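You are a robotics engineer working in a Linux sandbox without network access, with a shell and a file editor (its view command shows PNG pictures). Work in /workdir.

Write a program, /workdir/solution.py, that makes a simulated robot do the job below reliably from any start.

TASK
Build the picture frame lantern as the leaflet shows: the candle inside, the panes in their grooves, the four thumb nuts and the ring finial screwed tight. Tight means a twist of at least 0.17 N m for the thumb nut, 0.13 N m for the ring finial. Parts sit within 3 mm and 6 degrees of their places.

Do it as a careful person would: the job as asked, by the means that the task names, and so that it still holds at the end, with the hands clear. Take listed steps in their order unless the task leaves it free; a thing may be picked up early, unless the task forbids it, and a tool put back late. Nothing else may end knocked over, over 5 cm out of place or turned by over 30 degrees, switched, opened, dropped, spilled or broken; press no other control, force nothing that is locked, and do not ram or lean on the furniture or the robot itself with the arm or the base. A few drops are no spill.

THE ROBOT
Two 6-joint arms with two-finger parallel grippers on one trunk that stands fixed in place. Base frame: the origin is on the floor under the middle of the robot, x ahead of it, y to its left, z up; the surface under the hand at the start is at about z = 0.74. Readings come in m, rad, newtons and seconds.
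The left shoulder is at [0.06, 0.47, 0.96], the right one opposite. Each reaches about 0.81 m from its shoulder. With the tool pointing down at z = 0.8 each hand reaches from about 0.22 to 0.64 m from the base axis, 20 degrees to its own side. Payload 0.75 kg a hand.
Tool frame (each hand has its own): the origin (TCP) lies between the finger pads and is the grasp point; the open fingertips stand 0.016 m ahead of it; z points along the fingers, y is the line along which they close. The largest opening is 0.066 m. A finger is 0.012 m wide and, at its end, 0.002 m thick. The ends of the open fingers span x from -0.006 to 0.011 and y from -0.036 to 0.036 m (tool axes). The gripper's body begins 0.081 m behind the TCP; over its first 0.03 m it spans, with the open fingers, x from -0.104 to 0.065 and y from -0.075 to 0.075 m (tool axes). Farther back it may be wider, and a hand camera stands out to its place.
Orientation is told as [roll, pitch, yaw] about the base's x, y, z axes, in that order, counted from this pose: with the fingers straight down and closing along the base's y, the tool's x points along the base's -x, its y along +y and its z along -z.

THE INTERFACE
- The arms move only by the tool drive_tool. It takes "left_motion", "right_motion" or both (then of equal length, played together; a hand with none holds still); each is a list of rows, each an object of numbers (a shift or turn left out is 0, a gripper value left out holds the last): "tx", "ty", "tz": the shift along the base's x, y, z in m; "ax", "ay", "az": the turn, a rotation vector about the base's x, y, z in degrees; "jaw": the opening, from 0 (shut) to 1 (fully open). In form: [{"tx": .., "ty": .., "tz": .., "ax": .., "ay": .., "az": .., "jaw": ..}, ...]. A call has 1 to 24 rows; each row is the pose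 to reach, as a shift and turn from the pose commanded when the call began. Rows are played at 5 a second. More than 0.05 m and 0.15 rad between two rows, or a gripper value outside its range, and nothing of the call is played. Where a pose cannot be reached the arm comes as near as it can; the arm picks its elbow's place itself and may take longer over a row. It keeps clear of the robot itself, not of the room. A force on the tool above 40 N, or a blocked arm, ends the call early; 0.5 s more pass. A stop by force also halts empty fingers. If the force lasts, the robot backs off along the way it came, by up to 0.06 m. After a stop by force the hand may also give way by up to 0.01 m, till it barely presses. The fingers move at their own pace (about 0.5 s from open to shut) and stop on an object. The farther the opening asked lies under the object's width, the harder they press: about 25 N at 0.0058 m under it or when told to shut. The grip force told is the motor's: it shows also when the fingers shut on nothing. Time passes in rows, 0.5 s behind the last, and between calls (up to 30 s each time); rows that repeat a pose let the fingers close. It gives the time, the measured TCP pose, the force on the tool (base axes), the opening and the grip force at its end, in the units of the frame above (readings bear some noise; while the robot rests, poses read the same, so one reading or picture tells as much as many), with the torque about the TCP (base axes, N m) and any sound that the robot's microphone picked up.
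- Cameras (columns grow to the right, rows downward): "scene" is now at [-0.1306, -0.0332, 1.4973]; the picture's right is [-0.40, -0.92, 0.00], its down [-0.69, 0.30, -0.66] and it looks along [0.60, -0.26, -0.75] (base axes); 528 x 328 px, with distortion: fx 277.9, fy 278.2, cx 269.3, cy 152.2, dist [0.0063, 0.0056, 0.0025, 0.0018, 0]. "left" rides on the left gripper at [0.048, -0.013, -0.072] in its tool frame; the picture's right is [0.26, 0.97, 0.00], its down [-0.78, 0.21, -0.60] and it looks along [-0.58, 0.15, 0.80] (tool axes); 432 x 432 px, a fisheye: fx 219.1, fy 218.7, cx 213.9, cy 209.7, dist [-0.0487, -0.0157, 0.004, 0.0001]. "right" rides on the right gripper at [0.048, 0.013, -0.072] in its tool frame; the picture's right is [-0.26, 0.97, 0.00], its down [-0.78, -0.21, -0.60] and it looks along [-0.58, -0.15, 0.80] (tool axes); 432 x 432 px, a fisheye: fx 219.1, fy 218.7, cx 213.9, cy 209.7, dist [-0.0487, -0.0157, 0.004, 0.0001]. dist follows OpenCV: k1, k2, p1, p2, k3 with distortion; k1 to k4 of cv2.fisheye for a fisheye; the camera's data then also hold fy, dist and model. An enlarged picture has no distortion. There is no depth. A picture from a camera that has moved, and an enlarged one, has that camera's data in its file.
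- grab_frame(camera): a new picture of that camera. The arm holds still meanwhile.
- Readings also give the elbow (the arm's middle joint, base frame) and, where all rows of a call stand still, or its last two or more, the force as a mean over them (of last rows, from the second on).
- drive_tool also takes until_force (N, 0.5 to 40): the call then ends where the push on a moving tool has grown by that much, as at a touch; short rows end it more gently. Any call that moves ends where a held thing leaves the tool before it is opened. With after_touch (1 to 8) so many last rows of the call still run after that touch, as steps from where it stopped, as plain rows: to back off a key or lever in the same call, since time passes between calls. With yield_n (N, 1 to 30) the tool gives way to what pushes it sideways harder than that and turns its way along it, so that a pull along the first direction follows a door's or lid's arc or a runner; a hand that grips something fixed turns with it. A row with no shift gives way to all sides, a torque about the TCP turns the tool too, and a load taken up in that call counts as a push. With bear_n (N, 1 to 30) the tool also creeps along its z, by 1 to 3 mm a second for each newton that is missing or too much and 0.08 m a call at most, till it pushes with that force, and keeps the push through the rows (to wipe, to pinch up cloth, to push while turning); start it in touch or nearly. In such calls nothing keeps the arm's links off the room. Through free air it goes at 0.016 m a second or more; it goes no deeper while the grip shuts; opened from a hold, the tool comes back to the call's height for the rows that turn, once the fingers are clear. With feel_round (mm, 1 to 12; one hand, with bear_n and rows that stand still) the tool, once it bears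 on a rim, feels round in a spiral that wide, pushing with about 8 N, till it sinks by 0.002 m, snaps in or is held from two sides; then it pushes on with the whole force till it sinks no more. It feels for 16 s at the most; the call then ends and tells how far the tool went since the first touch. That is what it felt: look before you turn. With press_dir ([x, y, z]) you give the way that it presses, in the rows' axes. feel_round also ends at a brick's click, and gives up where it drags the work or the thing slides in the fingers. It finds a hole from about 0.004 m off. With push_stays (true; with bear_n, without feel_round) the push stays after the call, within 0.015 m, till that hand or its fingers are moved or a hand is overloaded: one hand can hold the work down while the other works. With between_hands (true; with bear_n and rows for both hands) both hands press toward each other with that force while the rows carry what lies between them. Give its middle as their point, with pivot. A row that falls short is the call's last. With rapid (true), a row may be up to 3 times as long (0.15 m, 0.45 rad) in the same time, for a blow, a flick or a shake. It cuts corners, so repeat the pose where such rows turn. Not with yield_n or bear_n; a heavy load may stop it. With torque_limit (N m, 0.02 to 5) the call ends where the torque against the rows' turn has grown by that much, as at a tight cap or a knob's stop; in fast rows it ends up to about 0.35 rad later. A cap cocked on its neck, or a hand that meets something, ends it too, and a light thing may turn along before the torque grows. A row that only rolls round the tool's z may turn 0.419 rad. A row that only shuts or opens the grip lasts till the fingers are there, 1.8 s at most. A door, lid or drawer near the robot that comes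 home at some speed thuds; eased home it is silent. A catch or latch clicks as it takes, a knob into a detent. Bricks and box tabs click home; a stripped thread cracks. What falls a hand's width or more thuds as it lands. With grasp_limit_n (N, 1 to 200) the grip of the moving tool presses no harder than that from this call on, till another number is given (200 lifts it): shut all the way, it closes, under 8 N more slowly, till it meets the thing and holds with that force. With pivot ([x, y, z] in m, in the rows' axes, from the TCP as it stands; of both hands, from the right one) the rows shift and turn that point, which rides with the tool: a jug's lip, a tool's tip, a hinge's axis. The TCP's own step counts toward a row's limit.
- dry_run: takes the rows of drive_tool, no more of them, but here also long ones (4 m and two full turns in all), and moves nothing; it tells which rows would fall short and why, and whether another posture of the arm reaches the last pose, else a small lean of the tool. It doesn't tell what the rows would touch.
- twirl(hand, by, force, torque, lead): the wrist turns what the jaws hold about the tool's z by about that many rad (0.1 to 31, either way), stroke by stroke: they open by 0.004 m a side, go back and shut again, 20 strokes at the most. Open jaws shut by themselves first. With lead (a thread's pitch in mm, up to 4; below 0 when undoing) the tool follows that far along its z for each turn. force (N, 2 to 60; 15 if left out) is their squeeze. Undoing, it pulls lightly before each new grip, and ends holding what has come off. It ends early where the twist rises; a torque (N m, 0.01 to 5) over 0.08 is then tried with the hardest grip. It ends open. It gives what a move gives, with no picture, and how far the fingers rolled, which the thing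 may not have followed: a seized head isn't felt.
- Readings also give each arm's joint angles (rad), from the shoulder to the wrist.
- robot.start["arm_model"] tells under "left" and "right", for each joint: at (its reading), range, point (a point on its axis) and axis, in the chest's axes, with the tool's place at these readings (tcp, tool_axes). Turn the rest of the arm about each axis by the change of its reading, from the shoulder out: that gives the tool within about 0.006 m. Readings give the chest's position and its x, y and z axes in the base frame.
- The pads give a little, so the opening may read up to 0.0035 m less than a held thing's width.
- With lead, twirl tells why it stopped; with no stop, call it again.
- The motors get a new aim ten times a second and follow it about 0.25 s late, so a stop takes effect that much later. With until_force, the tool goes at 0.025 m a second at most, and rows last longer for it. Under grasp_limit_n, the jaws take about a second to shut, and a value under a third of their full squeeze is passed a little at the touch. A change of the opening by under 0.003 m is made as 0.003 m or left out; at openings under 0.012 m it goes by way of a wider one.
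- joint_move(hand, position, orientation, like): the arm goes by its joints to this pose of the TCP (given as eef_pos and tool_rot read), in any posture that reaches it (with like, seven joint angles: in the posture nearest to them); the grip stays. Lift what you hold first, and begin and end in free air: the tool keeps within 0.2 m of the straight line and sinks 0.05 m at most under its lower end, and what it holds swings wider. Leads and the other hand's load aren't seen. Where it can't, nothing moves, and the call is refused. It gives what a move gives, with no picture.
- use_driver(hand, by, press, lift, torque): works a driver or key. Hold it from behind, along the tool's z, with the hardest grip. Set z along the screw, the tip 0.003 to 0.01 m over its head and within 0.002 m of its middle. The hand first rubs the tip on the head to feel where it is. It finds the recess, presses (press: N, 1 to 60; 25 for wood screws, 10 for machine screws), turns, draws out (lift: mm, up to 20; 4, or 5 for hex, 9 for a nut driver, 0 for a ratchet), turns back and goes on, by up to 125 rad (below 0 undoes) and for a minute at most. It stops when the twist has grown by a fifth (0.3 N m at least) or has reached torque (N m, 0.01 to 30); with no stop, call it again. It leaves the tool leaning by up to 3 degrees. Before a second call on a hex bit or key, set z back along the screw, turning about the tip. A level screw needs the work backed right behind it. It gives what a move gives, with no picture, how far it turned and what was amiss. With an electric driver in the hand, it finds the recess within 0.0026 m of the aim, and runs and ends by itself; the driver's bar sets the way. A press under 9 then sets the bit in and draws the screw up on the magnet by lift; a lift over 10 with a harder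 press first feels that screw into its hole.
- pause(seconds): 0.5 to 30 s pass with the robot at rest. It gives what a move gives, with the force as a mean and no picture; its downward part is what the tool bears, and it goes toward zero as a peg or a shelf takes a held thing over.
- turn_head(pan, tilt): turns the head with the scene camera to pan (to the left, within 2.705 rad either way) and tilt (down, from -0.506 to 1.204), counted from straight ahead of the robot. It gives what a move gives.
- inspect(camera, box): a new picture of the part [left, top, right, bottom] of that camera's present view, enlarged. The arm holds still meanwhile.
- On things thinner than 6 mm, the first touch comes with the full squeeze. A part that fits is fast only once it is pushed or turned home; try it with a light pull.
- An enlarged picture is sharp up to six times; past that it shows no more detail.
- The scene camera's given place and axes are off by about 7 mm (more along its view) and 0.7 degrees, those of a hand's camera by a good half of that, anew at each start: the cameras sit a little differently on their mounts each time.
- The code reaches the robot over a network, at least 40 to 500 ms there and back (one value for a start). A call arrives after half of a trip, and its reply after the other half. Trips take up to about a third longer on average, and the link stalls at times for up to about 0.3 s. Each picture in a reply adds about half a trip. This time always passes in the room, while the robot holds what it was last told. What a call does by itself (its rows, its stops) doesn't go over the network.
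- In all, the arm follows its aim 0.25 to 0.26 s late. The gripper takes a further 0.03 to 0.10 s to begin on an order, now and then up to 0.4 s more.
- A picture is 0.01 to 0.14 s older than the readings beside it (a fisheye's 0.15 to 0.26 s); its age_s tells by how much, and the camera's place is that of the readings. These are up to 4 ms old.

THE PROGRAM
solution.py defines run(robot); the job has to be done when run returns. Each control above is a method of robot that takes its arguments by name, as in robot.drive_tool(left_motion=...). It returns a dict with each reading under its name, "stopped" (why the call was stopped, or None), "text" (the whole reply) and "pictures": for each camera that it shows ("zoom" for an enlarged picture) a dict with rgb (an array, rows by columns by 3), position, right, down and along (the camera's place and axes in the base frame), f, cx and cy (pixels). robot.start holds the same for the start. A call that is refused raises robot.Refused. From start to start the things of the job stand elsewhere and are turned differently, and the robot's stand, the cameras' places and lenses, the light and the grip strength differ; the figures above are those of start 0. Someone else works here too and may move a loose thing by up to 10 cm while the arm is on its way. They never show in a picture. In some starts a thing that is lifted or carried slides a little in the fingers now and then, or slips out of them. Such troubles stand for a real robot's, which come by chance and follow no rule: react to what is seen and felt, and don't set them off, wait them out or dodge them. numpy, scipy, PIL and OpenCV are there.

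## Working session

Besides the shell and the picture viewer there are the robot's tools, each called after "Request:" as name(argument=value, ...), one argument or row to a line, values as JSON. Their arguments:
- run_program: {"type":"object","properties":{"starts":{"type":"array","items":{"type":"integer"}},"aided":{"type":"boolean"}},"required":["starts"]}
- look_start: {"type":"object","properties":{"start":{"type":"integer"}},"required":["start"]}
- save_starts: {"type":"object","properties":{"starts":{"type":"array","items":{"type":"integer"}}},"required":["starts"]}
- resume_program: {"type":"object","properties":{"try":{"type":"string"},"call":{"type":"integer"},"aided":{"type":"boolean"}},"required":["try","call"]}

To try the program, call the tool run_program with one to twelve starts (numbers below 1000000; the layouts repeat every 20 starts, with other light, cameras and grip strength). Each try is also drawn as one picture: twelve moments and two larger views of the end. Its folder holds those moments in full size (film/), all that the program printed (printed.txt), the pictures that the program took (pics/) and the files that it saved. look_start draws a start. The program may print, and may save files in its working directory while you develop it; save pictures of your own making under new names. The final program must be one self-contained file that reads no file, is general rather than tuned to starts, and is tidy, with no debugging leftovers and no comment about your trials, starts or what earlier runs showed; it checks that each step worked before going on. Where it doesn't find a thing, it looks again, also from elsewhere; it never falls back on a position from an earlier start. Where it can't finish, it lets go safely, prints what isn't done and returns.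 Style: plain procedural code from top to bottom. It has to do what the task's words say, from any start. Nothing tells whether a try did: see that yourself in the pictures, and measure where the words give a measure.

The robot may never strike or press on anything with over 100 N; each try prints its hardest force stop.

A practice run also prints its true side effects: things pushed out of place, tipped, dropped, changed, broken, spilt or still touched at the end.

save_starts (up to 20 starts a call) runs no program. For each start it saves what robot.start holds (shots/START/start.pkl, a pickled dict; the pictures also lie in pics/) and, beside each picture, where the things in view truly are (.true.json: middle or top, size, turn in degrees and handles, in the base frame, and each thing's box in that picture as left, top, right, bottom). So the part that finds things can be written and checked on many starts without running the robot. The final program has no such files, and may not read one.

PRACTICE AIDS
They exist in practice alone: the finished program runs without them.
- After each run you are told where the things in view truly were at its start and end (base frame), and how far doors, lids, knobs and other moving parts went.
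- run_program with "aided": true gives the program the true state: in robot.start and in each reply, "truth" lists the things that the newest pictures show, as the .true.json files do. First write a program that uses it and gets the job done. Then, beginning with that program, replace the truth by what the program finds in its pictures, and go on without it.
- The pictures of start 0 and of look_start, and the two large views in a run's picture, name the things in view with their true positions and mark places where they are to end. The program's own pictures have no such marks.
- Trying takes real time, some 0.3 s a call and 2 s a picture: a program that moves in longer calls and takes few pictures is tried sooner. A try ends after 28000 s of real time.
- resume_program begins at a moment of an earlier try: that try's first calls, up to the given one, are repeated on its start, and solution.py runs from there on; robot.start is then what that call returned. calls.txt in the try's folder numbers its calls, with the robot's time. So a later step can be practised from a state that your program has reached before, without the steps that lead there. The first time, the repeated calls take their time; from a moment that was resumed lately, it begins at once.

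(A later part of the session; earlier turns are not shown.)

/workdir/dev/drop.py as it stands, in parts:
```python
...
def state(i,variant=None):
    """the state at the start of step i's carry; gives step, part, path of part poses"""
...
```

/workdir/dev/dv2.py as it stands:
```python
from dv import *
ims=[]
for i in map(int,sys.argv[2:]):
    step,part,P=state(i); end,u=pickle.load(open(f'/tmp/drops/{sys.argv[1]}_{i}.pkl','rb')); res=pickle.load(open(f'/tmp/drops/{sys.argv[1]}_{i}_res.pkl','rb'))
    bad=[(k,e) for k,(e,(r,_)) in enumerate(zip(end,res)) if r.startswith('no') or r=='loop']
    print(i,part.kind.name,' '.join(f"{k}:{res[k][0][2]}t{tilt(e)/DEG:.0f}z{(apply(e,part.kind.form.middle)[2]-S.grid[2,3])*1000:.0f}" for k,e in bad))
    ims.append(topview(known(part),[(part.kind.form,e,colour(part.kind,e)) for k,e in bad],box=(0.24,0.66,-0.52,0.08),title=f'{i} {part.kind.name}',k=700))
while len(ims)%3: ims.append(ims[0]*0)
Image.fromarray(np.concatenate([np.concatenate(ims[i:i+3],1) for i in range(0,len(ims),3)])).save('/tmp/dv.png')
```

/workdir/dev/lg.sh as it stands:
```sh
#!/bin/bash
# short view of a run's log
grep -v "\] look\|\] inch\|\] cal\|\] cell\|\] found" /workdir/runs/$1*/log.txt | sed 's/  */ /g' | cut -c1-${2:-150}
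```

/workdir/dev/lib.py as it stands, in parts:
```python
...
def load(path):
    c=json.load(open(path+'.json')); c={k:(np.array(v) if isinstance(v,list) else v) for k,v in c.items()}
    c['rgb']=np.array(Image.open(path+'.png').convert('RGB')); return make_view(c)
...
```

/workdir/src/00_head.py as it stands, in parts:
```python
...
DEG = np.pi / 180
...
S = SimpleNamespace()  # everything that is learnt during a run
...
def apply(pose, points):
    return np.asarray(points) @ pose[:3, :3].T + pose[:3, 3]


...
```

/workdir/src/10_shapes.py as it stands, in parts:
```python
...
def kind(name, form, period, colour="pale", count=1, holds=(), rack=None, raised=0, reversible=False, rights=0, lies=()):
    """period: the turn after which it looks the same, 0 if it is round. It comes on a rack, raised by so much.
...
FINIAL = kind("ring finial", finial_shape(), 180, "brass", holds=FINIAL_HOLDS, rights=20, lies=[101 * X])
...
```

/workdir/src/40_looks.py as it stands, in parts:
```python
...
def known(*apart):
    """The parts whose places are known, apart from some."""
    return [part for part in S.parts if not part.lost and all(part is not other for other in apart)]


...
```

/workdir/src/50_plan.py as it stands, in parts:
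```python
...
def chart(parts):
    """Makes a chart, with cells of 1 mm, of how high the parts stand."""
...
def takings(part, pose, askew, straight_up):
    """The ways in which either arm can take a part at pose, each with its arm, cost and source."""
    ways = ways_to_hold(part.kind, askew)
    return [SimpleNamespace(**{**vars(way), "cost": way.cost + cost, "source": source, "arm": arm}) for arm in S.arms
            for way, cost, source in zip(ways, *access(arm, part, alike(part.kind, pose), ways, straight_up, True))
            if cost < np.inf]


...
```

```bash
cd /workdir; cat /tmp/fin.txt; for r in 039_start58 039_start59; do echo == $r; grep -E "TROUBLE|DROPPED|HUNT|CONFIRM|PLAN|RELAY|closed|DONE|heard" runs/$r/log.txt | sed 's/  */ /g' | sed -E 's/REPLY.*(heard: [a-z]*).*/\1/' | cut -c1-210; done
```

```text
18 ring finial 5 s  off 0 upright 6 inverted 0 side 1 raised 11
18 ring finial {'nograsp': 2, 'noroute': 14, 'ok0': 2, 'ok1': 10, 'ok2': 9, 'seated': 1, 'skew1': 1, 'skew2': 1} 434 s
== 039_start58
[89 214s] RELAY candle cup left 0.18 [ 0. 0. 14.] [ 0.27 -0.04 0.75] yaw 0.08 -14.54 lean 0.2 0.0 tilt 0.2 0.0 open 52.0
[96 234s] closed candle cup 34.4 31.6
[110 260s] PLAN candle cup right 0.08 [ 0. 0. 14.] [ 0.44 -0.16 0.76] yaw -14.6 0.49 lean 0.0 0.0 tilt 0.0 0.0 open 52.0
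[118 276s] closed candle cup 34.4 32.4
[136 300s] DONE 0 candle cup 0 119
[136 300s] PLAN beaded ring right 1.06 [0. 0. 6.5] [ 0.44 -0.16 0.76] yaw 11.69 0.48 lean 4.99 5.0 tilt 0.01 0.0 open 66.0
[142 311s] closed beaded ring 57.6 31.5
[161 336s] DONE 1 beaded ring 0 43
[172 344s] RELAY candle left 0.03 [ 0. 0. 40.] [ 0.27 -0.04 0.75] yaw -0.08 0.46 lean 0.25 0.0 tilt 0.25 0.0 open 44.0
[178 365s] closed candle 26.4 32.2
[190 389s] PLAN candle right 0.01 [ 0. 0. 40.] [ 0.44 -0.16 0.76] yaw 0.66 0.49 lean 0.0 0.01 tilt 0.0 0.01 open 44.0
[198 406s] closed candle 26.4 32.1
[201 412s] DROPPED candle [ 432.41 -150. 881.08]
[201 412s] TROUBLE the candle is not in the hand
[228 456s] HUNT candle [ 432.31 -150.12 776.23] 0.68 0.56 0.72 [ 404.53 -132.15 764.44] [0.01 0.01 1. ]
[242 488s] CONFIRM candle [(np.float64(137.1984715287722), np.float64(0.9999902159866962)), (np.float64(129.39703858096303), np.float64(-0.9999891665221745))] [0.62 0.61 0.75 0.91 0.61] [ 405.26 -132. 47.67] [-
[242 488s] PLAN candle right 0.45 [ 0. 0. 40.] [ 0.44 -0.16 0.76] yaw 80.55 0.47 lean 0.25 0.0 tilt 0.25 0.0 open 44.0
[250 505s] closed candle 26.4 31.5
[270 533s] DONE 2 candle 1 166
[270 533s] PLAN post right 2.58 [ 0. 0. 62.] [ 0.49 -0.11 0.76] yaw -0.04 0.22 lean 10.26 9.99 tilt 0.33 0.01 open 36.0
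[276 544s] closed post 19.0 31.7
[279 548s] DROPPED post [ 442.14 -186.49 849.17]
[279 548s] TROUBLE the post is not in the hand
[306 590s] HUNT post [ 441.15 -185.47 776.23] 0.56 0.84 0.69 [ 554.65 -239.67 756. ] [-1. -0.02 0.01]
[320 622s] CONFIRM post [(np.float64(179.92051590996948), np.float64(0.0014851789327953388)), (np.float64(173.63468080545005), np.float64(-0.000920420575477379))] [0.57 0.74 0.64 0.44 0.57] [ 497.4 -239.77 10.0
[320 622s] TROUBLE the post cannot be reached
[346 664s] HUNT post [ 497.4 -239.77 776.23] 0.56 0.79 0.69 [ 554.73 -239.15 755.75] [-1. -0.02 0.01]
[360 695s] CONFIRM post [(np.float64(178.25558582855675), np.float64(-8.493565860205385e-05)), (np.float64(171.84666695842128), np.float64(0.0002920421181091261))] [0.56 0.73 0.64 0.43 0.57] [ 497.4 -239.74 9.9
[360 695s] TROUBLE the post cannot be reached
[368 707s] PLAN post right 0.04 [ 0. 0. 62.] [ 0.49 -0.21 0.76] yaw -0.2 0.24 lean 0.34 0.0 tilt 0.34 0.0 open 36.0
[374 718s] closed post 18.8 31.7
[377 721s] DROPPED post [ 421.33 -292.01 805.66]
[377 721s] TROUBLE the post is not in the hand
[404 761s] HUNT post [ 421.47 -291.37 776.23] 0.57 0.85 0.7 [ 420.33 -231.01 756.2 ] [-0.44 -0.9 -0. ]
[418 790s] CONFIRM post [(np.float64(170.78253510148275), np.float64(0.0022594605976326036)), (np.float64(175.48960882276063), np.float64(-0.0022647684709274462))] [0.6 0.65 0.69 0.54 0.56] [ 395.15 -283.04 10.
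[429 795s] RELAY post right 17.73 [ 0. 0. 95.] [ 0.39 -0.27 0.76] yaw 64.03 -44.54 lean 4.87 5.0 tilt 89.87 90.0 open 36.0
[436 813s] closed post 18.8 31.7
[457 840s] RELAY post right 11.18 [ 0. 0. 62.] [ 0.35 -0.18 0.75] yaw 135.1 -44.54 lean 40.05 50.0 tilt 90.05 0.0 open 36.0
[465 865s] closed post 19.0 31.5
[476 893s] PLAN post right 0.23 [ 0. 0. 62.] [ 0.49 -0.21 0.76] yaw -44.51 0.24 lean 0.0 0.0 tilt 0.0 0.0 open 36.0
[484 910s] closed post 19.2 31.9
[508 946s] DONE 4 post 1 208
[508 946s] PLAN post right 0.04 [ 0. 0. 62.] [ 0.39 -0.11 0.76] yaw 0.74 0.3 lean 0.35 0.0 tilt 0.35 0.0 open 36.0
[514 958s] closed post 18.8 32.2
[517 961s] DROPPED post [ 379.1 -324.94 792.4 ]
[517 961s] TROUBLE the post is not in the hand
[544 1000s] HUNT post [ 378.68 -324.62 776.23] 0.53 0.74 0.65 [ 497.57 -392.29 755.42] [-0.98 -0.18 0.01]
[558 1028s] CONFIRM post [(np.float64(155.31872977588228), np.float64(0.0017845863689935427)), (np.float64(155.10124826538288), np.float64(-0.00045003138930806613))] [0.51 0.65 0.67 0.69 0.53] [ 441.08 -402.45 
[569 1033s] RELAY post right 25.35 askew [ 0. 0. 108.] [ 0.47 -0.28 0.75] yaw -168.63 90.46 lean 41.09 50.0 tilt 89.9 0.0 open 28.78
[579 1062s] closed post 20.4 8.0
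[595 1099s] PLAN post right 0.48 [ 0. 0. 62.] [ 0.39 -0.11 0.76] yaw 90.52 0.41 lean 0.0 0.0 tilt 0.0 0.0 open 36.0
[603 1116s] closed post 18.8 32.0
[627 1151s] DONE 5 post 1 184
[627 1151s] PLAN post right 0.05 [ 0. 0. 62.] [ 0.39 -0.21 0.76] yaw 0.73 0.39 lean 0.45 0.0 tilt 0.45 0.0 open 36.0
[633 1165s] closed post 18.8 31.8
[636 1170s] DROPPED post [ 391.38 -219.73 918.16]
[636 1170s] TROUBLE the post is not in the hand
[662 1210s] HUNT post [ 391.36 -219.7 776.23] 0.7 0.81 0.86 [ 393.09 -242.88 745.78] [-0. -0. 1.]
[676 1239s] CONFIRM post [(np.float64(230.26300758893268), np.float64(0.9999977504186779)), (np.float64(192.1411157104063), np.float64(-0.9999995649246204))] [0.58 0.78 0.68 0.58 0.66] [ 393.27 -242.94 57.98] [
[676 1239s] PLAN post right 0.47 [ 0. 0. 62.] [ 0.39 -0.21 0.76] yaw 89.52 0.2 lean 0.0 0.0 tilt 0.0 0.0 open 36.0
[686 1260s] closed post 19.0 32.3
[710 1297s] DONE 6 post 1 106
[710 1297s] PLAN pane right 1.73 [ 0. 0. 100.] [ 0.49 -0.16 0.76] yaw 0.5 90.18 lean 4.99 5.0 tilt 1.03 0.0 open 19.0
[717 1309s] closed pane 1.8 32.1
[720 1316s] DROPPED pane [ 492.03 -171.6 917.93]
[720 1316s] TROUBLE the pane is not in the hand
[746 1360s] HUNT pane [ 492.51 -171.22 776.23] 0.29 0.42 0.27 [ 643.92 -185.17 747.65] [-0.64 0.09 0.76]
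[755 1390s] HUNT pane [ 408.3 -240.58 776.23] 0.23 0.21 0.15 [ 500.11 -220.2 804.73] [-0.99 -0.04 -0.16]
[764 1425s] HUNT pane [406.71 -41.32 776.23] 0.22 0.24 0.15 [530.79 14.37 897.67] [ 0.75 0.03 -0.66]
[773 1451s] HUNT pane [ 409.89 -439.84 776.23] 0.56 0.2 0.36 [ 495.99 -420.53 746.05] [-0. -0.02 1. ]
[787 1483s] CONFIRM pane [(np.float64(175.39846031516456), np.float64(0.999705576766037)), (np.float64(175.40788733804638), np.float64(-0.999705559051402))] [0.59 0.59 0.6 0.68 0.61] [ 495.97 -421.9 53.95] [-0.
[787 1483s] PLAN pane right 1.71 [ 0. 0. 100.] [ 0.49 -0.16 0.76] yaw 0.48 -89.72 lean 5.0 5.0 tilt 0.0 0.0 open 19.0
[794 1496s] closed pane 1.8 31.6
[817 1531s] DONE 7 pane 1 195
[817 1531s] PLAN pane right 0.8 [ 0. 0. 100.] [ 0.44 -0.11 0.76] yaw 0.35 0.34 lean 1.05 0.01 tilt 1.05 0.01 open 19.0
[824 1545s] closed pane 1.8 32.1
[827 1550s] DROPPED pane [ 451.71 -157.63 918.2 ]
[827 1550s] TROUBLE the pane is not in the hand
[853 1588s] HUNT pane [ 493.93 -418.07 776.23] 0.62 0.12 0.31 [ 496.07 -475.7 746.09] [0. 0.02 1. ]
[862 1615s] HUNT pane [ 409.89 -439.84 776.23] 0.52 0.13 0.27 [ 495.7 -475.27 746.34] [0. 0.02 1. ]
[871 1644s] HUNT pane [ 408.3 -240.58 776.23] 0.19 0.17 0.11 [ 483.32 -182.11 871.4 ] [-0.05 -0.08 -1. ]
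[880 1678s] HUNT pane [406.71 -41.32 776.23] 0.3 0.19 0.19 [647.65 10.59 896.5 ] [-0.71 0.08 -0.7 ]
[889 1708s] HUNT pane [405.12 157.94 776.23] 0.43 0.24 0.29 [456.46 94.18 750.18] [0. 1. 0.01]
[898 1739s] HUNT pane [ 451.75 -157.74 776.23] 0.18 0.38 0.16 [ 626.87 -186.71 773.12] [-0.67 0.44 0.6 ]
[907 1766s] HUNT pane [ 408.3 -240.58 776.23] 0.17 0.19 0.1 [ 413.79 -154.5 766.13] [ 0.04 -0.13 0.99]
[916 1800s] HUNT pane [406.71 -41.32 776.23] 0.27 0.16 0.15 [628.81 17.51 825.17] [-0.73 -0.04 0.68]
[925 1824s] HUNT pane [ 409.89 -439.84 776.23] 0.5 0.14 0.26 [ 495.73 -475.35 746.13] [0. 0.02 1. ]
[934 1853s] HUNT pane [405.12 157.94 776.23] 0.46 0.23 0.31 [413.25 159.28 748.9 ] [ 1. -0. 0.]
[934 1853s] TROUBLE the pane is not in sight
[960 1895s] HUNT pane [ 493.93 -418.07 776.23] 0.61 0.12 0.29 [ 496. -475.69 746.05] [0. 0.02 1. ]
[969 1922s] HUNT pane [ 409.89 -439.84 776.23] 0.5 0.12 0.25 [ 495.66 -475.02 746.03] [0. 0.02 1. ]
[978 1951s] HUNT pane [ 408.3 -240.58 776.23] 0.18 0.22 0.12 [ 500.16 -158.58 883.92] [-0.38 -0.48 -0.79]
[987 1987s] HUNT pane [406.71 -41.32 776.23] 0.22 0.29 0.17 [611.8 36.79 781.07] [-0.71 -0.33 0.62]
[996 2018s] HUNT pane [405.12 157.94 776.23] 0.48 0.22 0.32 [457.69 202.28 748.53] [-0. -1. 0.01]
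[1005 2049s] HUNT pane [ 451.75 -157.74 776.23] 0.16 0.38 0.14 [ 618.86 -186.68 773.17] [-0.59 0.43 0.68]
[1014 2078s] HUNT pane [ 408.3 -240.58 776.23] 0.19 0.21 0.13 [ 402.64 -158.01 873.27] [ 0.09 0.02 -1. ]
[1023 2113s] HUNT pane [406.71 -41.32 776.23] 0.28 0.14 0.15 [545.19 13.45 902.54] [ 0.73 0.04 -0.68]
[1032 2139s] HUNT pane [ 409.89 -439.84 776.23] 0.51 0.12 0.25 [ 495.52 -474.74 746.06] [0.01 0.01 1. ]
[1041 2169s] HUNT pane [405.12 157.94 776.23] 0.49 0.26 0.35 [521.33 165.26 749.04] [-1. -0.01 -0. ]
[1055 2202s] CONFIRM pane [(np.float64(-2.5735407159599326), np.float64(-0.005638282206406034)), (np.float64(-2.535892164401116), np.float64(0.0056388348569814195))] [0.23 0.39 0.14 0.31 0.31] [467.45 164.84 2.
[1055 2202s] TROUBLE the pane is not in sight
[1081 2238s] HUNT pane [ 493.93 -418.07 776.23] 0.61 0.12 0.3 [ 496.13 -475.62 746.05] [0. 0.02 1. ]
[1090 2265s] HUNT pane [ 409.89 -439.84 776.23] 0.5 0.13 0.26 [ 495.64 -475.19 746.1 ] [0. 0.02 1. ]
[1099 2294s] HUNT pane [ 408.3 -240.58 776.23] 0.18 0.21 0.12 [ 498.26 -159.97 874.02] [-0.44 -0.45 -0.78]
[1108 2328s] HUNT pane [406.71 -41.32 776.23] 0.24 0.19 0.15 [538.86 18.05 885.18] [ 0.87 -0.01 -0.5 ]
[1117 2359s] HUNT pane [405.12 157.94 776.23] 0.47 0.23 0.32 [413.25 158.86 748.95] [1. 0. 0.]
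[1126 2388s] HUNT pane [467.45 164.84 776.23] 0.54 0.89 0.66 [612.53 197.29 804.87] [-0.13 -0.99 -0.04]
[1137 2415s] CONFIRM pane [(np.float64(-75.36413668935543), np.float64(-0.047397633652234386)), (np.float64(-75.33763971262131), np.float64(0.047497317551302196))] [0.01 0.1 0. 0.91] [605.88 144.08 56.19] [0.13
[1146 2438s] HUNT pane [405.12 157.94 776.23] 0.38 0.23 0.26 [521. 158.38 751.2 ] [-1. 0.04 -0.02]
[1155 2472s] HUNT pane [406.71 -41.32 776.23] 0.3 0.5 0.3 [569.85 41.23 819.08] [-0.69 -0.38 0.61]
[1164 2500s] HUNT pane [ 408.3 -240.58 776.23] 0.27 0.22 0.18 [ 464.65 -169.18 766.71] [-0.01 0. 1. ]
[1173 2528s] HUNT pane [ 409.89 -439.84 776.23] 0.54 0.13 0.27 [ 495.85 -475.31 746.12] [0. 0.02 1. ]
[1173 2528s] TROUBLE the pane is not in sight
[1181 2548s] PLAN pane right 0.09 [ 0. 0. 100.] [ 0.44 -0.21 0.76] yaw 0.2 0.46 lean 0.87 0.0 tilt 0.87 0.0 open 19.0
[1187 2558s] closed pane 1.8 31.8
[1190 2564s] DROPPED pane [ 447.93 -228.52 917.81]
[1190 2564s] TROUBLE the pane is not in the hand
[1216 2604s] HUNT pane [ 447.68 -228.65 776.23] 0.62 0.75 0.76 [ 451.41 -267.86 746.42] [0.11 0.52 0.85]
[1230 2636s] CONFIRM pane [(np.float64(274.7317230219504), np.float64(0.8484380688233552)), (np.float64(274.66968197437785), np.float64(-0.8484380725882016))] [0.54 0.55 0.68 0.62 0.66] [ 457.5 -239.71 46.16] [
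[1239 2656s] HUNT pane [ 493.93 -418.07 776.23] 0.13 0.1 0.06 [ 493.82 -309.08 745.43] [0.01 0.03 1. ]
[1248 2683s] HUNT pane [ 409.89 -439.84 776.23] 0.14 0.16 0.08 [ 326.28 -551.42 788.9 ] [1. 0.01 0. ]
[1257 2712s] HUNT pane [ 408.3 -240.58 776.23] 0.14 0.22 0.1 [ 524.12 -151.64 875.3 ] [-0.52 -0.51 -0.68]
[1266 2748s] HUNT pane [406.71 -41.32 776.23] 0.29 0.15 0.16 [566.94 19.6 825.01] [ 0.71 -0.09 0.7 ]
[1275 2778s] HUNT pane [405.12 157.94 776.23] 0.41 0.24 0.28 [521.65 150.79 748.75] [-1. -0.01 -0.01]
[1282 2805s] HUNT pane [605.88 144.08 776.23] 0.34 0.39 0.3 [622.22 -11.75 756.91] [0.24 0.95 0.19]
[1291 2835s] HUNT pane [405.12 157.94 776.23] 0.47 0.23 0.32 [457.82 94.38 748.51] [-0. 1. -0.]
[1300 2869s] HUNT pane [406.71 -41.32 776.23] 0.23 0.16 0.13 [670.68 16.28 820.64] [-0.99 0.02 0.13]
[1309 2898s] HUNT pane [ 408.3 -240.58 776.23] 0.16 0.2 0.1 [ 492.32 -153.16 819.61] [-0.65 -0.7 -0.3 ]
[1318 2925s] HUNT pane [ 409.89 -439.84 776.23] 0.19 0.21 0.12 [ 253.13 -565.49 824.8 ] [0.46 0.25 0.85]
[1318 2925s] PLAN pane right 5.72 [ 0. 0. 100.] [ 0.44 -0.21 0.76] yaw -0.83 0.5 lean 37.12 20.0 tilt 31.96 0.0 open 19.0
[1324 2946s] closed pane 1.8 31.4
[1344 2976s] DONE 9 pane 1 391
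[1344 2976s] TROUBLE the pane is not in sight
[1370 3016s] HUNT pane [ 493.93 -418.07 776.23] 0.2 0.19 0.12 [ 569.68 -421.48 781.12] [ 0.03 -1. -0.05]
[1379 3043s] HUNT pane [ 409.89 -439.84 776.23] 0.21 0.17 0.13 [ 289.73 -515.21 848.58] [ 0. -0.27 -0.96]
[1388 3073s] HUNT pane [ 408.3 -240.58 776.23] 0.18 0.21 0.11 [ 390.95 -163.9 814.21] [ 0.84 -0.54 -0.07]
[1397 3109s] HUNT pane [406.71 -41.32 776.23] 0.31 0.34 0.25 [541.62 0.57 839.58] [ 0.67 0.49 -0.57]
[1406 3139s] HUNT pane [405.12 157.94 776.23] 0.44 0.26 0.32 [455.1 225. 757.72] [ 0.01 -1. -0.01]
[1413 3166s] HUNT pane [605.88 144.08 776.23] 0.3 0.29 0.23 [634.03 86.12 786.53] [ 0.23 -0.81 -0.53]
[1422 3194s] HUNT pane [405.12 157.94 776.23] 0.46 0.29 0.35 [413.55 158.67 748.09] [1. 0. 0.01]
[1436 3226s] CONFIRM pane [(np.float64(6.3762138422926125), np.float64(0.001168367297200868)), (np.float64(6.390201272428502), np.float64(-0.0011583953975044042))] [0.24 0.35 0.33 0.43 0.22] [467.65 159.2 1.89]
[1445 3253s] HUNT pane [406.71 -41.32 776.23] 0.27 0.33 0.22 [524.55 31.51 861.87] [ 0.65 -0.31 -0.7 ]
[1454 3282s] HUNT pane [ 408.3 -240.58 776.23] 0.16 0.22 0.11 [ 497.09 -164.47 888.92] [-0.55 -0.32 -0.77]
[1463 3309s] HUNT pane [ 409.89 -439.84 776.23] 0.14 0.16 0.08 [ 493.86 -473.62 772.26] [ 0.06 1. -0.02]
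[1463 3309s] TROUBLE the pane is not in sight
[1489 3353s] HUNT pane [ 493.93 -418.07 776.23] 0.21 0.2 0.13 [ 571.6 -530.43 778.86] [-0. 1. -0.02]
[1498 3381s] HUNT pane [ 409.89 -439.84 776.23] 0.19 0.22 0.12 [ 270.54 -465.39 854.42] [ 0.26 -0.84 0.47]
[1507 3411s] HUNT pane [ 408.3 -240.58 776.23] 0.25 0.2 0.16 [ 461.5 -221.43 768.74] [-0.06 0.18 0.98]
[1516 3446s] HUNT pane [406.71 -41.32 776.23] 0.26 0.17 0.15 [628.65 18.49 813.4 ] [-0.45 -0.06 0.89]
[1525 3476s] HUNT pane [405.12 157.94 776.23] 0.46 0.23 0.31 [455.05 227.65 757.81] [ 0.03 -1. -0.04]
[1534 3506s] HUNT pane [467.65 159.2 776.23] 0.56 0.9 0.68 [603.43 88.46 795.35] [-0.04 0.98 0.2 ]
[1545 3533s] CONFIRM pane [(np.float64(-103.07737541721576), np.float64(0.20090872597806128)), (np.float64(-103.09430914607627), np.float64(-0.20093830146311964))] [0.01 0.06 0. 0.91] [601.69 140.92 59.72] [-0.
[1554 3555s] HUNT pane [405.12 157.94 776.23] 0.46 0.27 0.33 [413.82 157.52 747.59] [1. 0.02 0.01]
[1568 3586s] CONFIRM pane [(np.float64(-6.031256160598918), np.float64(-0.02307429520375041)), (np.float64(-6.031304597608762), np.float64(0.02307429621069512))] [0.17 0.25 0.31 0.44 0.2 ] [467.59 158.96 0.55] 
[1577 3614s] HUNT pane [406.71 -41.32 776.23] 0.25 0.2 0.16 [534.52 17.91 888.09] [ 0.86 -0.01 -0.51]
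[1586 3642s] HUNT pane [ 408.3 -240.58 776.23] 0.2 0.22 0.13 [ 449.22 -215.12 873.36] [ 0.02 0.13 -0.99]
[1595 3670s] HUNT pane [ 409.89 -439.84 776.23] 0.25 0.22 0.17 [ 330.83 -468.82 983.82] [-0.56 -0.04 -0.83]
[1595 3670s] TROUBLE the pane is not in sight
[1621 3713s] HUNT pane [ 493.93 -418.07 776.23] 0.17 0.18 0.1 [ 584.41 -470. 739.6 ] [-0.23 -0.15 0.96]
[1630 3741s] HUNT pane [ 409.89 -439.84 776.23] 0.16 0.18 0.09 [ 503.64 -477.98 746.27] [-0.01 1. -0.01]
[1639 3769s] HUNT pane [ 408.3 -240.58 776.23] 0.25 0.19 0.16 [ 432.56 -220.34 778.68] [-0.01 0. 1. ]
[1648 3804s] HUNT pane [406.71 -41.32 776.23] 0.32 0.47 0.31 [574.93 7.6 808.67] [-0.68 0.22 0.7 ]
[1657 3834s] HUNT pane [405.12 157.94 776.23] 0.42 0.22 0.28 [521.18 164.81 749.09] [-1. 0. -0.01]
[1666 3864s] HUNT pane [467.59 158.96 776.23] 0.58 0.88 0.71 [617.16 195.47 800.52] [-0.15 -0.99 -0.03]
[1677 3891s] CONFIRM pane [(np.float64(-70.71274351645516), np.float64(-0.030774523414126443)), (np.float64(-70.69085927154815), np.float64(0.030769120884483643))] [0.01 0.11 0. 0.89] [609. 142.1 52.78] [0.15 0
[1686 3914s] HUNT pane [405.12 157.94 776.23] 0.48 0.25 0.34 [521.44 159.26 748.91] [-1. -0.01 -0. ]
[1700 3945s] CONFIRM pane [(np.float64(-9.505886908390735), np.float64(0.028616186845036737)), (np.float64(-9.504667053362683), np.float64(-0.02861919656119599))] [0.16 0.22 0.3 0.42 0.22] [467.6 159.02 0.26] [
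[1709 3972s] HUNT pane [406.71 -41.32 776.23] 0.26 0.19 0.16 [633.31 17.65 820.68] [-0.73 -0.04 0.68]
[1718 4000s] HUNT pane [ 408.3 -240.58 776.23] 0.18 0.22 0.12 [ 446.44 -205.2 801.94] [0.47 0.4 0.78]
[1727 4027s] HUNT pane [ 409.89 -439.84 776.23] 0.14 0.2 0.09 [ 266.12 -552.22 787.03] [ 1. 0.01 -0.01]
[1727 4027s] TROUBLE the pane is not in sight
== 039_start59
[90 208s] RELAY candle cup left 0.19 [ 0. 0. 14.] [ 0.25 -0.04 0.74] yaw 0.09 -14.55 lean 0.34 0.0 tilt 0.34 0.0 open 52.0
[98 228s] closed candle cup 34.5 33.3
[110 250s] PLAN candle cup right 0.08 [ 0. 0. 14.] [ 0.42 -0.16 0.75] yaw -14.57 0.27 lean 0.0 0.0 tilt 0.0 0.0 open 52.0
[118 266s] closed candle cup 34.5 33.7
[139 293s] DONE 0 candle cup 0 113
[139 293s] PLAN beaded ring right 1.06 [0. 0. 6.5] [ 0.42 -0.16 0.76] yaw 11.72 0.24 lean 5.02 5.0 tilt 0.02 0.0 open 66.0
[147 308s] closed beaded ring 57.4 32.9
[166 331s] DONE 1 beaded ring 0 42
[177 338s] RELAY candle left 0.04 [ 0. 0. 40.] [ 0.25 -0.03 0.74] yaw -0.07 0.45 lean 0.37 0.0 tilt 0.37 0.0 open 44.0
[183 357s] closed candle 26.6 32.8
[195 379s] PLAN candle right 0.0 [ 0. 0. 40.] [ 0.42 -0.16 0.76] yaw 0.46 0.27 lean 0.0 0.01 tilt 0.0 0.01 open 44.0
[203 395s] closed candle 26.4 32.6
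[206 400s] DROPPED candle [ 402.76 -147.47 898.6 ]
[206 400s] TROUBLE the candle is not in the hand
[232 438s] HUNT candle [ 402.93 -147.5 769.87] 0.64 0.84 0.79 [ 341.13 -112.27 754.5 ] [-1. -0.01 -0.02]
[246 470s] CONFIRM candle [(np.float64(131.10874504923873), np.float64(-0.02052600915425831)), (np.float64(122.74789194776388), np.float64(0.021182690228523416))] [0.5 0.58 0.7 0.59 0.51] [ 311.99 -112.55 13.94
[257 474s] RELAY candle right 16.6 [ 0. 0. 25.] [ 0.33 -0.15 0.74] yaw -6.74 102.03 lean 33.46 50.41 tilt 91.18 10.0 open 44.0
[268 503s] closed candle 26.5 33.0
[279 532s] PLAN candle right 0.01 [ 0. 0. 40.] [ 0.42 -0.16 0.76] yaw 1.1 0.29 lean 0.0 0.0 tilt 0.0 0.0 open 44.0
[287 546s] closed candle 26.4 32.8
[306 567s] DONE 2 candle 1 214
[306 567s] PLAN post right 2.47 [ 0. 0. 62.] [ 0.47 -0.11 0.75] yaw -0.21 -0.28 lean 10.22 10.0 tilt 0.27 0.0 open 36.0
[313 580s] closed post 19.1 33.2
[316 585s] DROPPED post [ 472.31 -109.71 911.28]
[316 585s] TROUBLE the post is not in the hand
[340 622s] HUNT post [ 472.07 -110.15 769.87] 0.76 0.84 0.94 [ 460.26 -129.87 757.45] [0. 0. 1.]
[351 647s] CONFIRM post [(np.float64(216.3972099852123), np.float64(0.9999990850212883)), (np.float64(167.89545128358012), np.float64(-0.9999996460739227))] [0.73 0.78 0.73 0.65] [ 460.53 -129.82 75.9 ] [-0. 0.
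[351 647s] PLAN post right 3.0 [ 0. 0. 62.] [ 0.47 -0.11 0.75] yaw -90.69 -0.26 lean 10.08 10.0 tilt 0.08 0.0 open 36.0
[360 666s] closed post 19.2 32.8
[385 703s] DONE 3 post 1 121
[385 703s] PLAN post right 0.03 [ 0. 0. 62.] [ 0.47 -0.21 0.75] yaw 0.14 0.86 lean 0.23 0.0 tilt 0.23 0.0 open 36.0
[393 718s] closed post 18.8 33.0
[396 721s] DROPPED post [ 414.96 -278.05 806.5 ]
[396 721s] TROUBLE the post is not in the hand
[423 758s] HUNT post [ 415.02 -277.71 769.87] 0.65 0.76 0.8 [ 345.5 -211.54 768.54] [ 0.26 -0.95 -0.14]
[437 787s] CONFIRM post [(np.float64(164.9089524547588), np.float64(-0.14395439207627395)), (np.float64(167.4423365321473), np.float64(0.14310723615803408))] [0.52 0.69 0.68 0.71 0.33] [ 361.23 -266.68 21.12] [
[448 790s] RELAY post right 14.74 [ 0. 0. 108.] [ 0.41 -0.25 0.74] yaw 92.73 -44.55 lean 32.65 55.0 tilt 81.77 0.0 open 36.0
[456 811s] closed post 19.1 33.8
[466 837s] PLAN post right 0.24 [ 0. 0. 62.] [ 0.47 -0.21 0.75] yaw 45.9 0.85 lean 0.0 0.0 tilt 0.0 0.0 open 36.0
[473 851s] closed post 18.8 32.8
[499 888s] DONE 4 post 1 175
[499 888s] PLAN post right 0.04 [ 0. 0. 62.] [ 0.37 -0.11 0.75] yaw 0.45 0.84 lean 0.36 0.0 tilt 0.36 0.0 open 36.0
[506 901s] closed post 18.8 32.7
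[509 907s] DROPPED post [ 369.54 -111.41 911.57]
[509 907s] TROUBLE the post is not in the hand
[535 946s] HUNT post [ 369.55 -111.78 769.87] 0.63 0.76 0.77 [ 415.36 -246.81 768.09] [-0.53 0.85 -0. ]
[549 975s] CONFIRM post [(np.float64(149.64881477263867), np.float64(0.007481988178676714)), (np.float64(140.1739653296037), np.float64(0.006532048883776071))] [0.56 0.51 0.56 0.72 0.54] [ 385.39 -197.47 27.45]
[560 980s] RELAY post right 22.04 askew [ 0. 0. 108.] [ 0.38 -0.25 0.74] yaw 121.36 90.45 lean 40.79 50.0 tilt 89.57 0.0 open 28.78
[569 1004s] closed post 19.7 6.2
[582 1034s] PLAN post right 0.48 [ 0. 0. 62.] [ 0.37 -0.11 0.75] yaw 90.79 0.81 lean 0.0 0.0 tilt 0.0 0.0 open 36.0
[590 1050s] closed post 19.1 33.1
[614 1085s] DONE 5 post 1 169
[614 1085s] PLAN post right 0.04 [ 0. 0. 62.] [ 0.37 -0.21 0.75] yaw 0.1 0.79 lean 0.32 0.0 tilt 0.32 0.0 open 36.0
[622 1101s] closed post 18.9 33.2
[625 1105s] DROPPED post [ 364.49 -298.18 787.91]
[625 1105s] TROUBLE the post is not in the hand
[652 1142s] HUNT post [ 364.41 -297.94 769.87] 0.65 0.96 0.8 [ 368.81 -370.26 750.31] [ 0.21 0.98 -0. ]
[666 1170s] CONFIRM post [(np.float64(181.30723575585836), np.float64(-0.0022936949535523254)), (np.float64(182.12832768403584), np.float64(0.002504910169298692))] [0.58 0.66 0.7 0.55 0.51] [ 381.77 -313.72 10.
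[677 1174s] RELAY post right 18.86 askew [ 0. 0. 62.] [ 0.37 -0.25 0.74] yaw -101.81 90.45 lean 41.0 50.0 tilt 89.86 0.0 open 28.78
[684 1194s] closed post 19.7 6.7
[698 1228s] PLAN post right 0.48 [ 0. 0. 62.] [ 0.37 -0.21 0.75] yaw 90.49 0.57 lean 0.0 0.0 tilt 0.0 0.0 open 36.0
[707 1246s] closed post 19.1 33.1
[731 1280s] DONE 6 post 1 162
[731 1280s] PLAN pane right 1.49 [ 0. 0. 100.] [ 0.47 -0.16 0.76] yaw 0.25 -89.46 lean 5.16 4.99 tilt 1.18 0.01 open 19.0
[737 1290s] closed pane 1.8 33.2
[740 1294s] DROPPED pane [ 474.56 -230.25 912.83]
[740 1294s] TROUBLE the pane is not in the hand
[766 1332s] HUNT pane [ 473.16 -229.5 769.87] 0.64 0.87 0.79 [ 454.02 -216.2 811.25] [-0.1 -0.75 -0.65]
[780 1362s] CONFIRM pane [(np.float64(304.48438549890255), np.float64(-0.6550766154940147)), (np.float64(304.2364170355872), np.float64(0.6550737430757292))] [0.59 0.62 0.69 0.58 0.66] [ 449.14 -256.6 35.94] [0
[780 1362s] PLAN pane right 16.2 askew [ 18. 0. 100.] [ 0.47 -0.16 0.76] yaw -175.83 -89.23 lean 31.4 15.0 tilt 49.07 0.0 open 14.56
[790 1386s] closed pane 5.7 7.7
[818 1439s] DONE 7 pane 1 149
[818 1439s] PLAN pane right 0.59 [ 0. 0. 100.] [ 0.42 -0.11 0.76] yaw 0.32 0.77 lean 1.08 0.01 tilt 1.08 0.01 open 19.0
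[828 1457s] closed pane 1.8 33.2
[831 1463s] DROPPED pane [ 421.29 -104.31 910.17]
[831 1463s] TROUBLE the pane is not in the hand
[857 1505s] HUNT pane [ 421.39 -104.58 769.87] 0.62 0.53 0.64 [ 360.9 -125.19 808.17] [1. 0.01 0.04]
[871 1540s] CONFIRM pane [(np.float64(250.06234976450827), np.float64(0.04009707514798756)), (np.float64(249.9953992991994), np.float64(-0.04008110426723407))] [0.62 0.62 0.55 0.59 0.68] [ 415.12 -124.75 71. ] 
[882 1544s] RELAY pane right 17.98 [35.3 0. 54. ] [ 0.53 -0.31 0.78] yaw 0.43 0.62 lean 7.67 0.0 tilt 92.3 90.0 open 19.0
[889 1560s] closed pane 1.8 33.3
[918 1593s] RELAY pane right 13.2 [ 0. 0. 100.] [ 0.47 -0.31 0.74] yaw -179.53 0.47 lean 55.0 35.0 tilt 90.0 0.0 open 19.0
[929 1622s] closed pane 1.8 33.0
[948 1656s] PLAN pane right 0.54 [ 0. 0. 100.] [ 0.42 -0.11 0.76] yaw 0.36 0.77 lean 0.0 0.0 tilt 0.0 0.0 open 19.0
[955 1668s] closed pane 1.8 32.3
[977 1696s] DONE 8 pane 1 234
[977 1696s] PLAN pane right 0.07 [ 0. 0. 100.] [ 0.42 -0.21 0.76] yaw 0.22 0.79 lean 0.63 0.01 tilt 0.63 0.01 open 19.0
[984 1709s] closed pane 1.8 32.4
[987 1713s] DROPPED pane [ 436.7 -261.88 854.95]
[987 1713s] TROUBLE the pane is not in the hand
[1013 1749s] HUNT pane [ 436.52 -261.79 769.87] 0.7 0.87 0.86 [ 548.83 -197.31 750.96] [-0.58 -0.81 0.01]
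[1027 1783s] CONFIRM pane [(np.float64(231.16948705860506), np.float64(0.005103383634176501)), (np.float64(230.85355559543845), np.float64(-0.005107493779794603))] [0.49 0.49 0.69 0.62 0.63] [ 517.73 -241.41 11
[1038 1787s] RELAY pane right 18.88 askew [-35. 0. 100.] [ 0.47 -0.31 0.74] yaw -35.7 0.58 lean 41.73 0.0 tilt 89.71 0.0 open 25.97
[1047 1807s] closed pane 15.7 6.0
[1048 1809s] TROUBLE the pane is not in the hand
[1075 1852s] HUNT pane [ 513.26 -244.64 769.87] 0.64 0.85 0.79 [ 559.96 -194.22 743.67] [-0.58 -0.81 0.11]
[1089 1885s] CONFIRM pane [(np.float64(238.33037325982792), np.float64(0.10895640023640077)), (np.float64(238.33719190124555), np.float64(-0.10895964279473072))] [0.58 0.57 0.64 0.54 0.58] [ 528.73 -237.92 10.1
[1089 1885s] PLAN pane right 15.94 askew [-18. 0. 100.] [ 0.42 -0.21 0.76] yaw -37.13 0.83 lean 35.54 0.0 tilt 83.74 0.0 open 25.97
[1096 1900s] closed pane 17.0 6.9
[1097 1901s] TROUBLE the pane is not in the hand
[1122 1938s] HUNT pane [ 526.64 -241.76 769.87] 0.71 0.87 0.87 [ 573.37 -191.51 741. ] [-0.62 -0.78 0.01]
[1133 1963s] CONFIRM pane [(np.float64(204.01498895066206), np.float64(0.005544192157450723)), (np.float64(204.01793386940605), np.float64(-0.005549216023079224))] [0.58 0.62 0.58 0.65] [ 539.93 -233.85 1.28] [
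[1133 1963s] TROUBLE the pane cannot be reached
[1141 1974s] PLAN pane right 0.54 [ 0. 0. 100.] [ 0.37 -0.16 0.76] yaw 0.08 -89.15 lean 0.71 0.0 tilt 0.71 0.0 open 19.0
[1147 1983s] closed pane 1.8 32.5
[1150 1988s] DROPPED pane [ 416.34 -286.02 858.86]
[1150 1988s] TROUBLE the pane is not in the hand
[1176 2024s] HUNT pane [ 416.29 -286.48 769.87] 0.75 0.91 0.92 [ 400.37 -312.92 764.04] [ 0.95 0.29 -0.09]
[1190 2053s] CONFIRM pane [(np.float64(306.8191879740832), np.float64(-0.08573741389180359)), (np.float64(306.82407657352854), np.float64(0.08573206954382949))] [0.63 0.66 0.52 0.59 0.62] [ 452.09 -297.07 19.41
[1190 2053s] PLAN pane right 16.91 askew [ 0. 0. 100.] [ 0.37 -0.16 0.76] yaw 108.35 -89.16 lean 37.58 0.0 tilt 85.08 0.0 open 25.97
[1199 2074s] closed pane 15.8 4.7
[1227 2122s] DONE 10 pane 1 144
```

View /workdir/runs/039_start58/film.png

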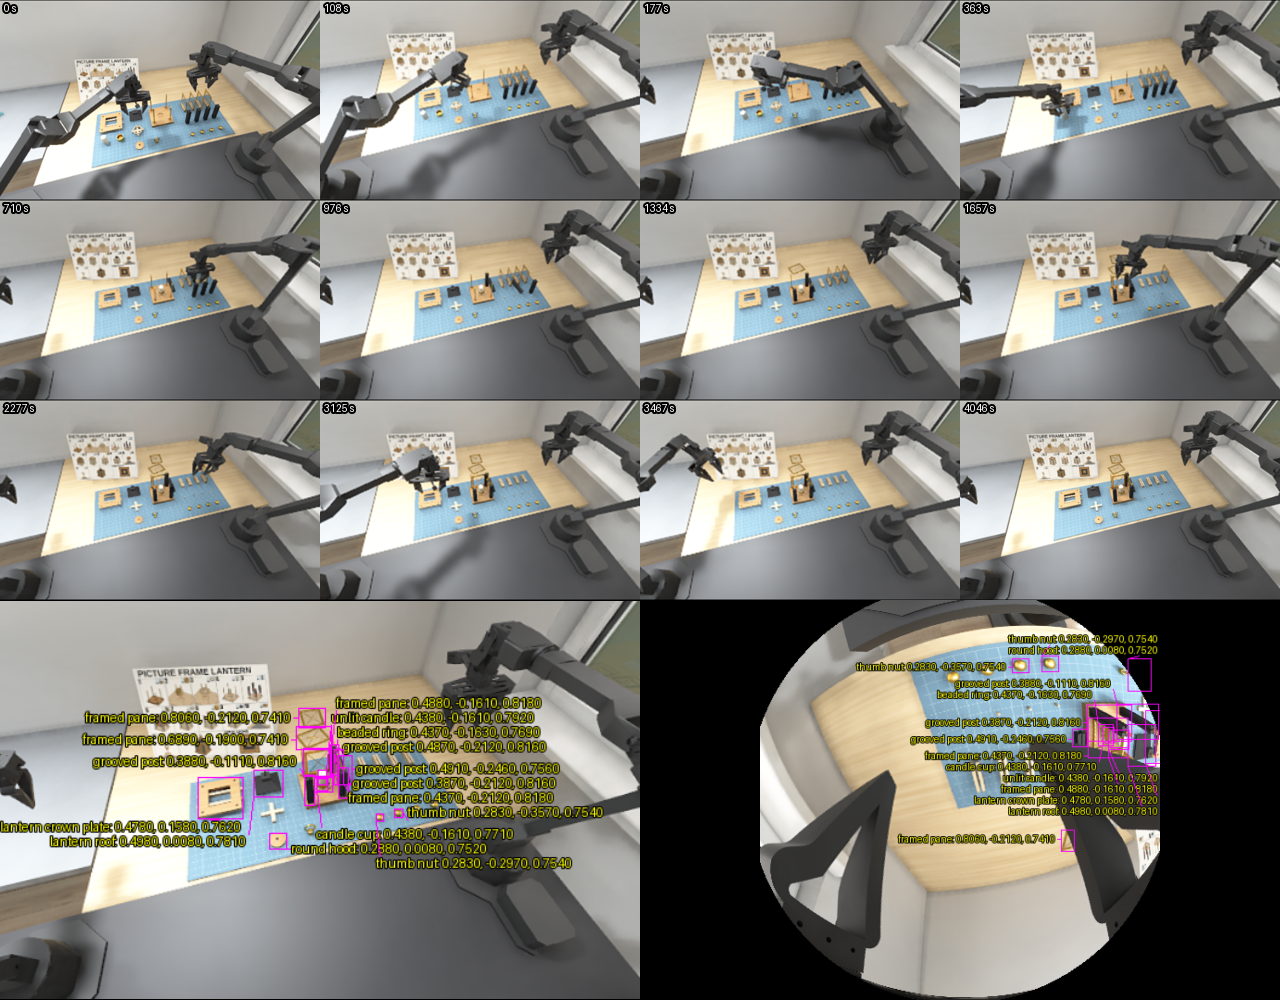

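```bash
cd /workdir; ls runs/039_start59 | grep -v "^cp_\|^hunt_"; ls runs/039_start59/pics | head -5; ls runs/039_start59/pics | wc -l; sed -n '100,103p' runs/039_start59/calls.txt | cut -c1-400; cat runs/039_start59/pics/$(ls runs/039_start59/pics | grep json | sed -n 20p) | head -c 600; echo; bash dev/lg.sh 039_start59 260 | awk -F'[][ ]' '($2>=1038 && $2<=1048) || ($2>=1089&&$2<=1097) || ($2>=1190&&$2<=1206) || ($2>=780&&$2<=796)' | sed 's/"right joints[^"]*",//'; df -h /workdir | tail -1
```

```text
calls.txt
film
film.png
log.txt
pics
printed.txt
replies.pkl
sag.pkl
shots
solution.py
start.pkl
000_left.json
000_left.png
000_right.json
000_right.png
000_scene.json
1228
100 228.6 s inspect
101 232.4 s drive_tool
102 232.7 s inspect
103 233.1 s inspect
{"position": [0.1943, 0.1778, 0.9962], "right": [-0.03, 0.9894, -0.1421], "down": [0.427, 0.1412, 0.8932], "along": [0.9038, -0.0338, -0.4268], "f": 257.1, "cx": 212.5, "cy": 390.5, "age_s": 0.174}
[780 1362s] CONFIRM pane [(np.float64(304.48438549890255), np.float64(-0.6550766154940147)), (np.float64(304.2364170355872), np.float64(0.6550737430757292))] [0.59 0.62 0.69 0.58 0.66] [ 449.14 -256.6 35.94] [0.1 0.75 0.66]
[780 1362s] PLAN pane right 16.2 askew [ 18. 0. 100.] [ 0.47 -0.16 0.76] yaw -175.83 -89.23 lean 31.4 15.0 tilt 49.07 0.0 open 14.56
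[786 1376s] fit pane [0.6 0.72] [-0.61 0.01 0.09 0.45 -0.2 1.85]
[788 1381s] settle 0 [ 1.45 -0.56 -0.23 -1.25 0.13 0.97] [ 2.1 -1.74 -0.39 -0.69 -0.93 -0.37]
[789 1383s] settle 1 [ 0.81 -0.06 -1.15 0.56 -2.66 -2.52] [ 1.54 0.21 -1.38 -1.57 -2.34 1.96]
[790 1386s] closed pane 5.7 7.7
[792 1389s] carry pane [152.87 161.01 166.33 170.66 169.23 169.77 171.71 171.64 170.06 167.18 164.87 163.43 162.96 163.39 164.68 166.77 168.03 169.96 173.06]
[1038 1787s] RELAY pane right 18.88 askew [-35. 0. 100.] [ 0.47 -0.31 0.74] yaw -35.7 0.58 lean 41.73 0.0 tilt 89.71 0.0 open 25.97
[1043 1797s] fit pane [0.69 0.61] [ 0.16 -0.21 -0.15 -1.7 -4.43 -4.08]
[1044 1801s] settle 0 [-1.81 -0.28 -3.07 0.81 8.34 -4.33] [-2.14 -0.44 0.08 0.8 1.52 -0.97]
[1045 1803s] settle 1 [-0.84 1.29 0.9 -1.19 -6.87 5.38] [ 0.2 -2.66 2.57 4.89 0.01 -8.51]
[1046 1805s] settle 2 [-0.08 0.35 -0.14 -1.93 1.82 -3.69] [ 1.61 -3.11 2.85 4.81 -2.39 -5.23]
[1047 1807s] closed pane 15.7 6.0
[1048 1809s] REPLY drive_tool [ 'stopped in row 4 (right hand): the held thing left the tool; the commanded pose is now the measured one']
[1048 1809s] TROUBLE the pane is not in the hand
[1089 1885s] CONFIRM pane [(np.float64(238.33037325982792), np.float64(0.10895640023640077)), (np.float64(238.33719190124555), np.float64(-0.10895964279473072))] [0.58 0.57 0.64 0.54 0.58] [ 528.73 -237.92 10.13] [-0.58 -0.81 0.11]
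[1089 1885s] PLAN pane right 15.94 askew [-18. 0. 100.] [ 0.42 -0.21 0.76] yaw -37.13 0.83 lean 35.54 0.0 tilt 83.74 0.0 open 25.97
[1093 1892s] fit pane [0.64 0.54] [ 0.41 0.1 0.09 2.84 -0.01 -1.25]
[1095 1897s] settle 0 [ 0.53 0.62 1.33 3.63 -6.51 -0.51] [-0.01 -2.29 0.07 0.07 1.34 -4.42]
[1096 1900s] closed pane 17.0 6.9
[1097 1901s] REPLY drive_tool [ 'stopped in row 4 (right hand): the held thing left the tool; the commanded pose is now the measured one']
[1097 1901s] TROUBLE the pane is not in the hand
[1190 2053s] CONFIRM pane [(np.float64(306.8191879740832), np.float64(-0.08573741389180359)), (np.float64(306.82407657352854), np.float64(0.08573206954382949))] [0.63 0.66 0.52 0.59 0.62] [ 452.09 -297.07 19.41] [-0.95 -0.29 0.09]
[1190 2053s] PLAN pane right 16.91 askew [ 0. 0. 100.] [ 0.37 -0.16 0.76] yaw 108.35 -89.16 lean 37.58 0.0 tilt 85.08 0.0 open 25.97
[1195 2064s] fit pane [0.61 0.56] [-0.18 -0.29 0.74 -4.27 -5.46 -3.38]
[1197 2070s] settle 0 [ 0.5 -2.66 1.5 -3.71 -6.29 -10.64] [ 2.22 -1.81 2.34 -0.61 3.28 2.46]
[1198 2072s] settle 1 [ 0.26 -0.23 1.07 -0.37 1.52 0.44] [ 1.18 -4.37 1.96 5.31 1.07 -6.37]
[1199 2074s] closed pane 15.8 4.7
[1201 2079s] carry pane [ 97.98 114.68 114.92 106.21 107.99 133.02 149.31 154.69 155.12 157.1 167.84 170.68]
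/dev/vda        252G   19G   63G  24% /
```

```bash
cd /workdir/dev; ls /tmp/drops | sed 's/_.*//' | sort | uniq -c; python3 dv2.py F 18; python3 - <<'E'
from t21 import *
step,part,P=state(18); end,u=pickle.load(open('/tmp/drops/F_18.pkl','rb')); res=pickle.load(open('/tmp/drops/F_18_res.pkl','rb'))
for k,(e,(r,ms)) in enumerate(zip(end,res)):
    if r.startswith('no'):
        part.pose=e; chart(known(part)); tk=takings(part,e,False,0.03)
        print(k,r,(apply(e,part.kind.form.middle)-[0,0,S.grid[2,3]])*1000,e[:3,2],e[:3,1],len(tk),sorted({(w.arm.name,[h is w.place for h in FINIAL.holds].index(True)) for w in tk}), min([np.arccos(-w.grip[2,2])/DEG for w in tk],default=0).__round__())
E
```

```text
      2 F
     37 a
     21 s
18 ring finial 11:rt101z7 13:gt101z7 14:gt62z18 17:rt101z7 18:rt101z7 22:rt101z6 24:rt101z7 26:rt101z7 27:rt101z6 28:rt101z6 29:rt118z138 30:rt104z142 31:rt91z145 32:rt100z7 33:rt121z168 39:rt133z185
11 noroute [ 328.51 -141.17    6.54] [ 0.01 -0.98 -0.18] [-0.1  -0.19  0.98] 11 [('left', 1), ('right', 1)] 140
13 nograsp [ 330.84 -151.6     6.55] [-0.31 -0.93 -0.18] [ 0.04 -0.21  0.98] 0 [] 0
14 nograsp [ 355.94 -133.8    18.16] [ 0.57 -0.68  0.46] [-0.62  0.02  0.78] 0 [] 0
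17 noroute [ 317.66 -134.93    6.52] [ 0.9  -0.39 -0.19] [0.21 0.01 0.98] 28 [('left', 1), ('right', 1)] 130
18 noroute [ 332.7  -115.18    6.52] [ 0.97 -0.16 -0.18] [0.2  0.07 0.98] 64 [('left', 1), ('right', 1)] 120
22 noroute [ 310.12 -147.48    6.48] [-0.65 -0.73 -0.19] [ 0.18  0.09 -0.98] 0 [] 0
24 noroute [ 273.49 -121.57    6.53] [-0.95  0.24 -0.18] [ 0.15 -0.14 -0.98] 28 [('left', 1), ('right', 1)] 60
26 noroute [ 276.38 -116.63    6.54] [-0.76  0.62 -0.18] [ 0.08 -0.2  -0.98] 26 [('left', 1), ('right', 1), ('right', 2)] 65
27 noroute [ 271.19 -183.04    6.48] [-0.86  0.47 -0.19] [-0.13  0.16  0.98] 11 [('right', 1), ('right', 2)] 70
28 noroute [ 281.2  -129.68    6.44] [-0.38  0.9  -0.19] [ 0.04 -0.19 -0.98] 78 [('left', 1), ('left', 2), ('right', 1), ('right', 2)] 50
29 noroute [ 363.03 -136.43  138.26] [-0.82  0.33 -0.46] [ 0.5   0.04 -0.86] 84 [('right', 1)] 65
30 noroute [ 369.84 -146.29  141.7 ] [-0.51  0.83 -0.24] [ 0.41 -0.01 -0.91] 105 [('left', 1), ('right', 1), ('right', 2)] 50
31 noroute [ 369.84 -145.75  144.68] [-0.48  0.88 -0.01] [ 0.47  0.24 -0.85] 112 [('left', 2), ('right', 2)] 45
32 noroute [ 261.84 -220.01    6.61] [-0.98 -0.11 -0.18] [-0.16 -0.14  0.98] 1 [('right', 2)] 95
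33 noroute [ 394.97 -118.    168.12] [-0.54  0.67 -0.51] [ 0.83  0.52 -0.19] 186 [('left', 0), ('left', 3), ('right', 0), ('right', 3)] 70
39 noroute [ 453.01 -175.82  185.32] [ 0.72 -0.13 -0.68] [-0.65  0.21 -0.73] 230 [('right', 1), ('right', 2)] 100
```

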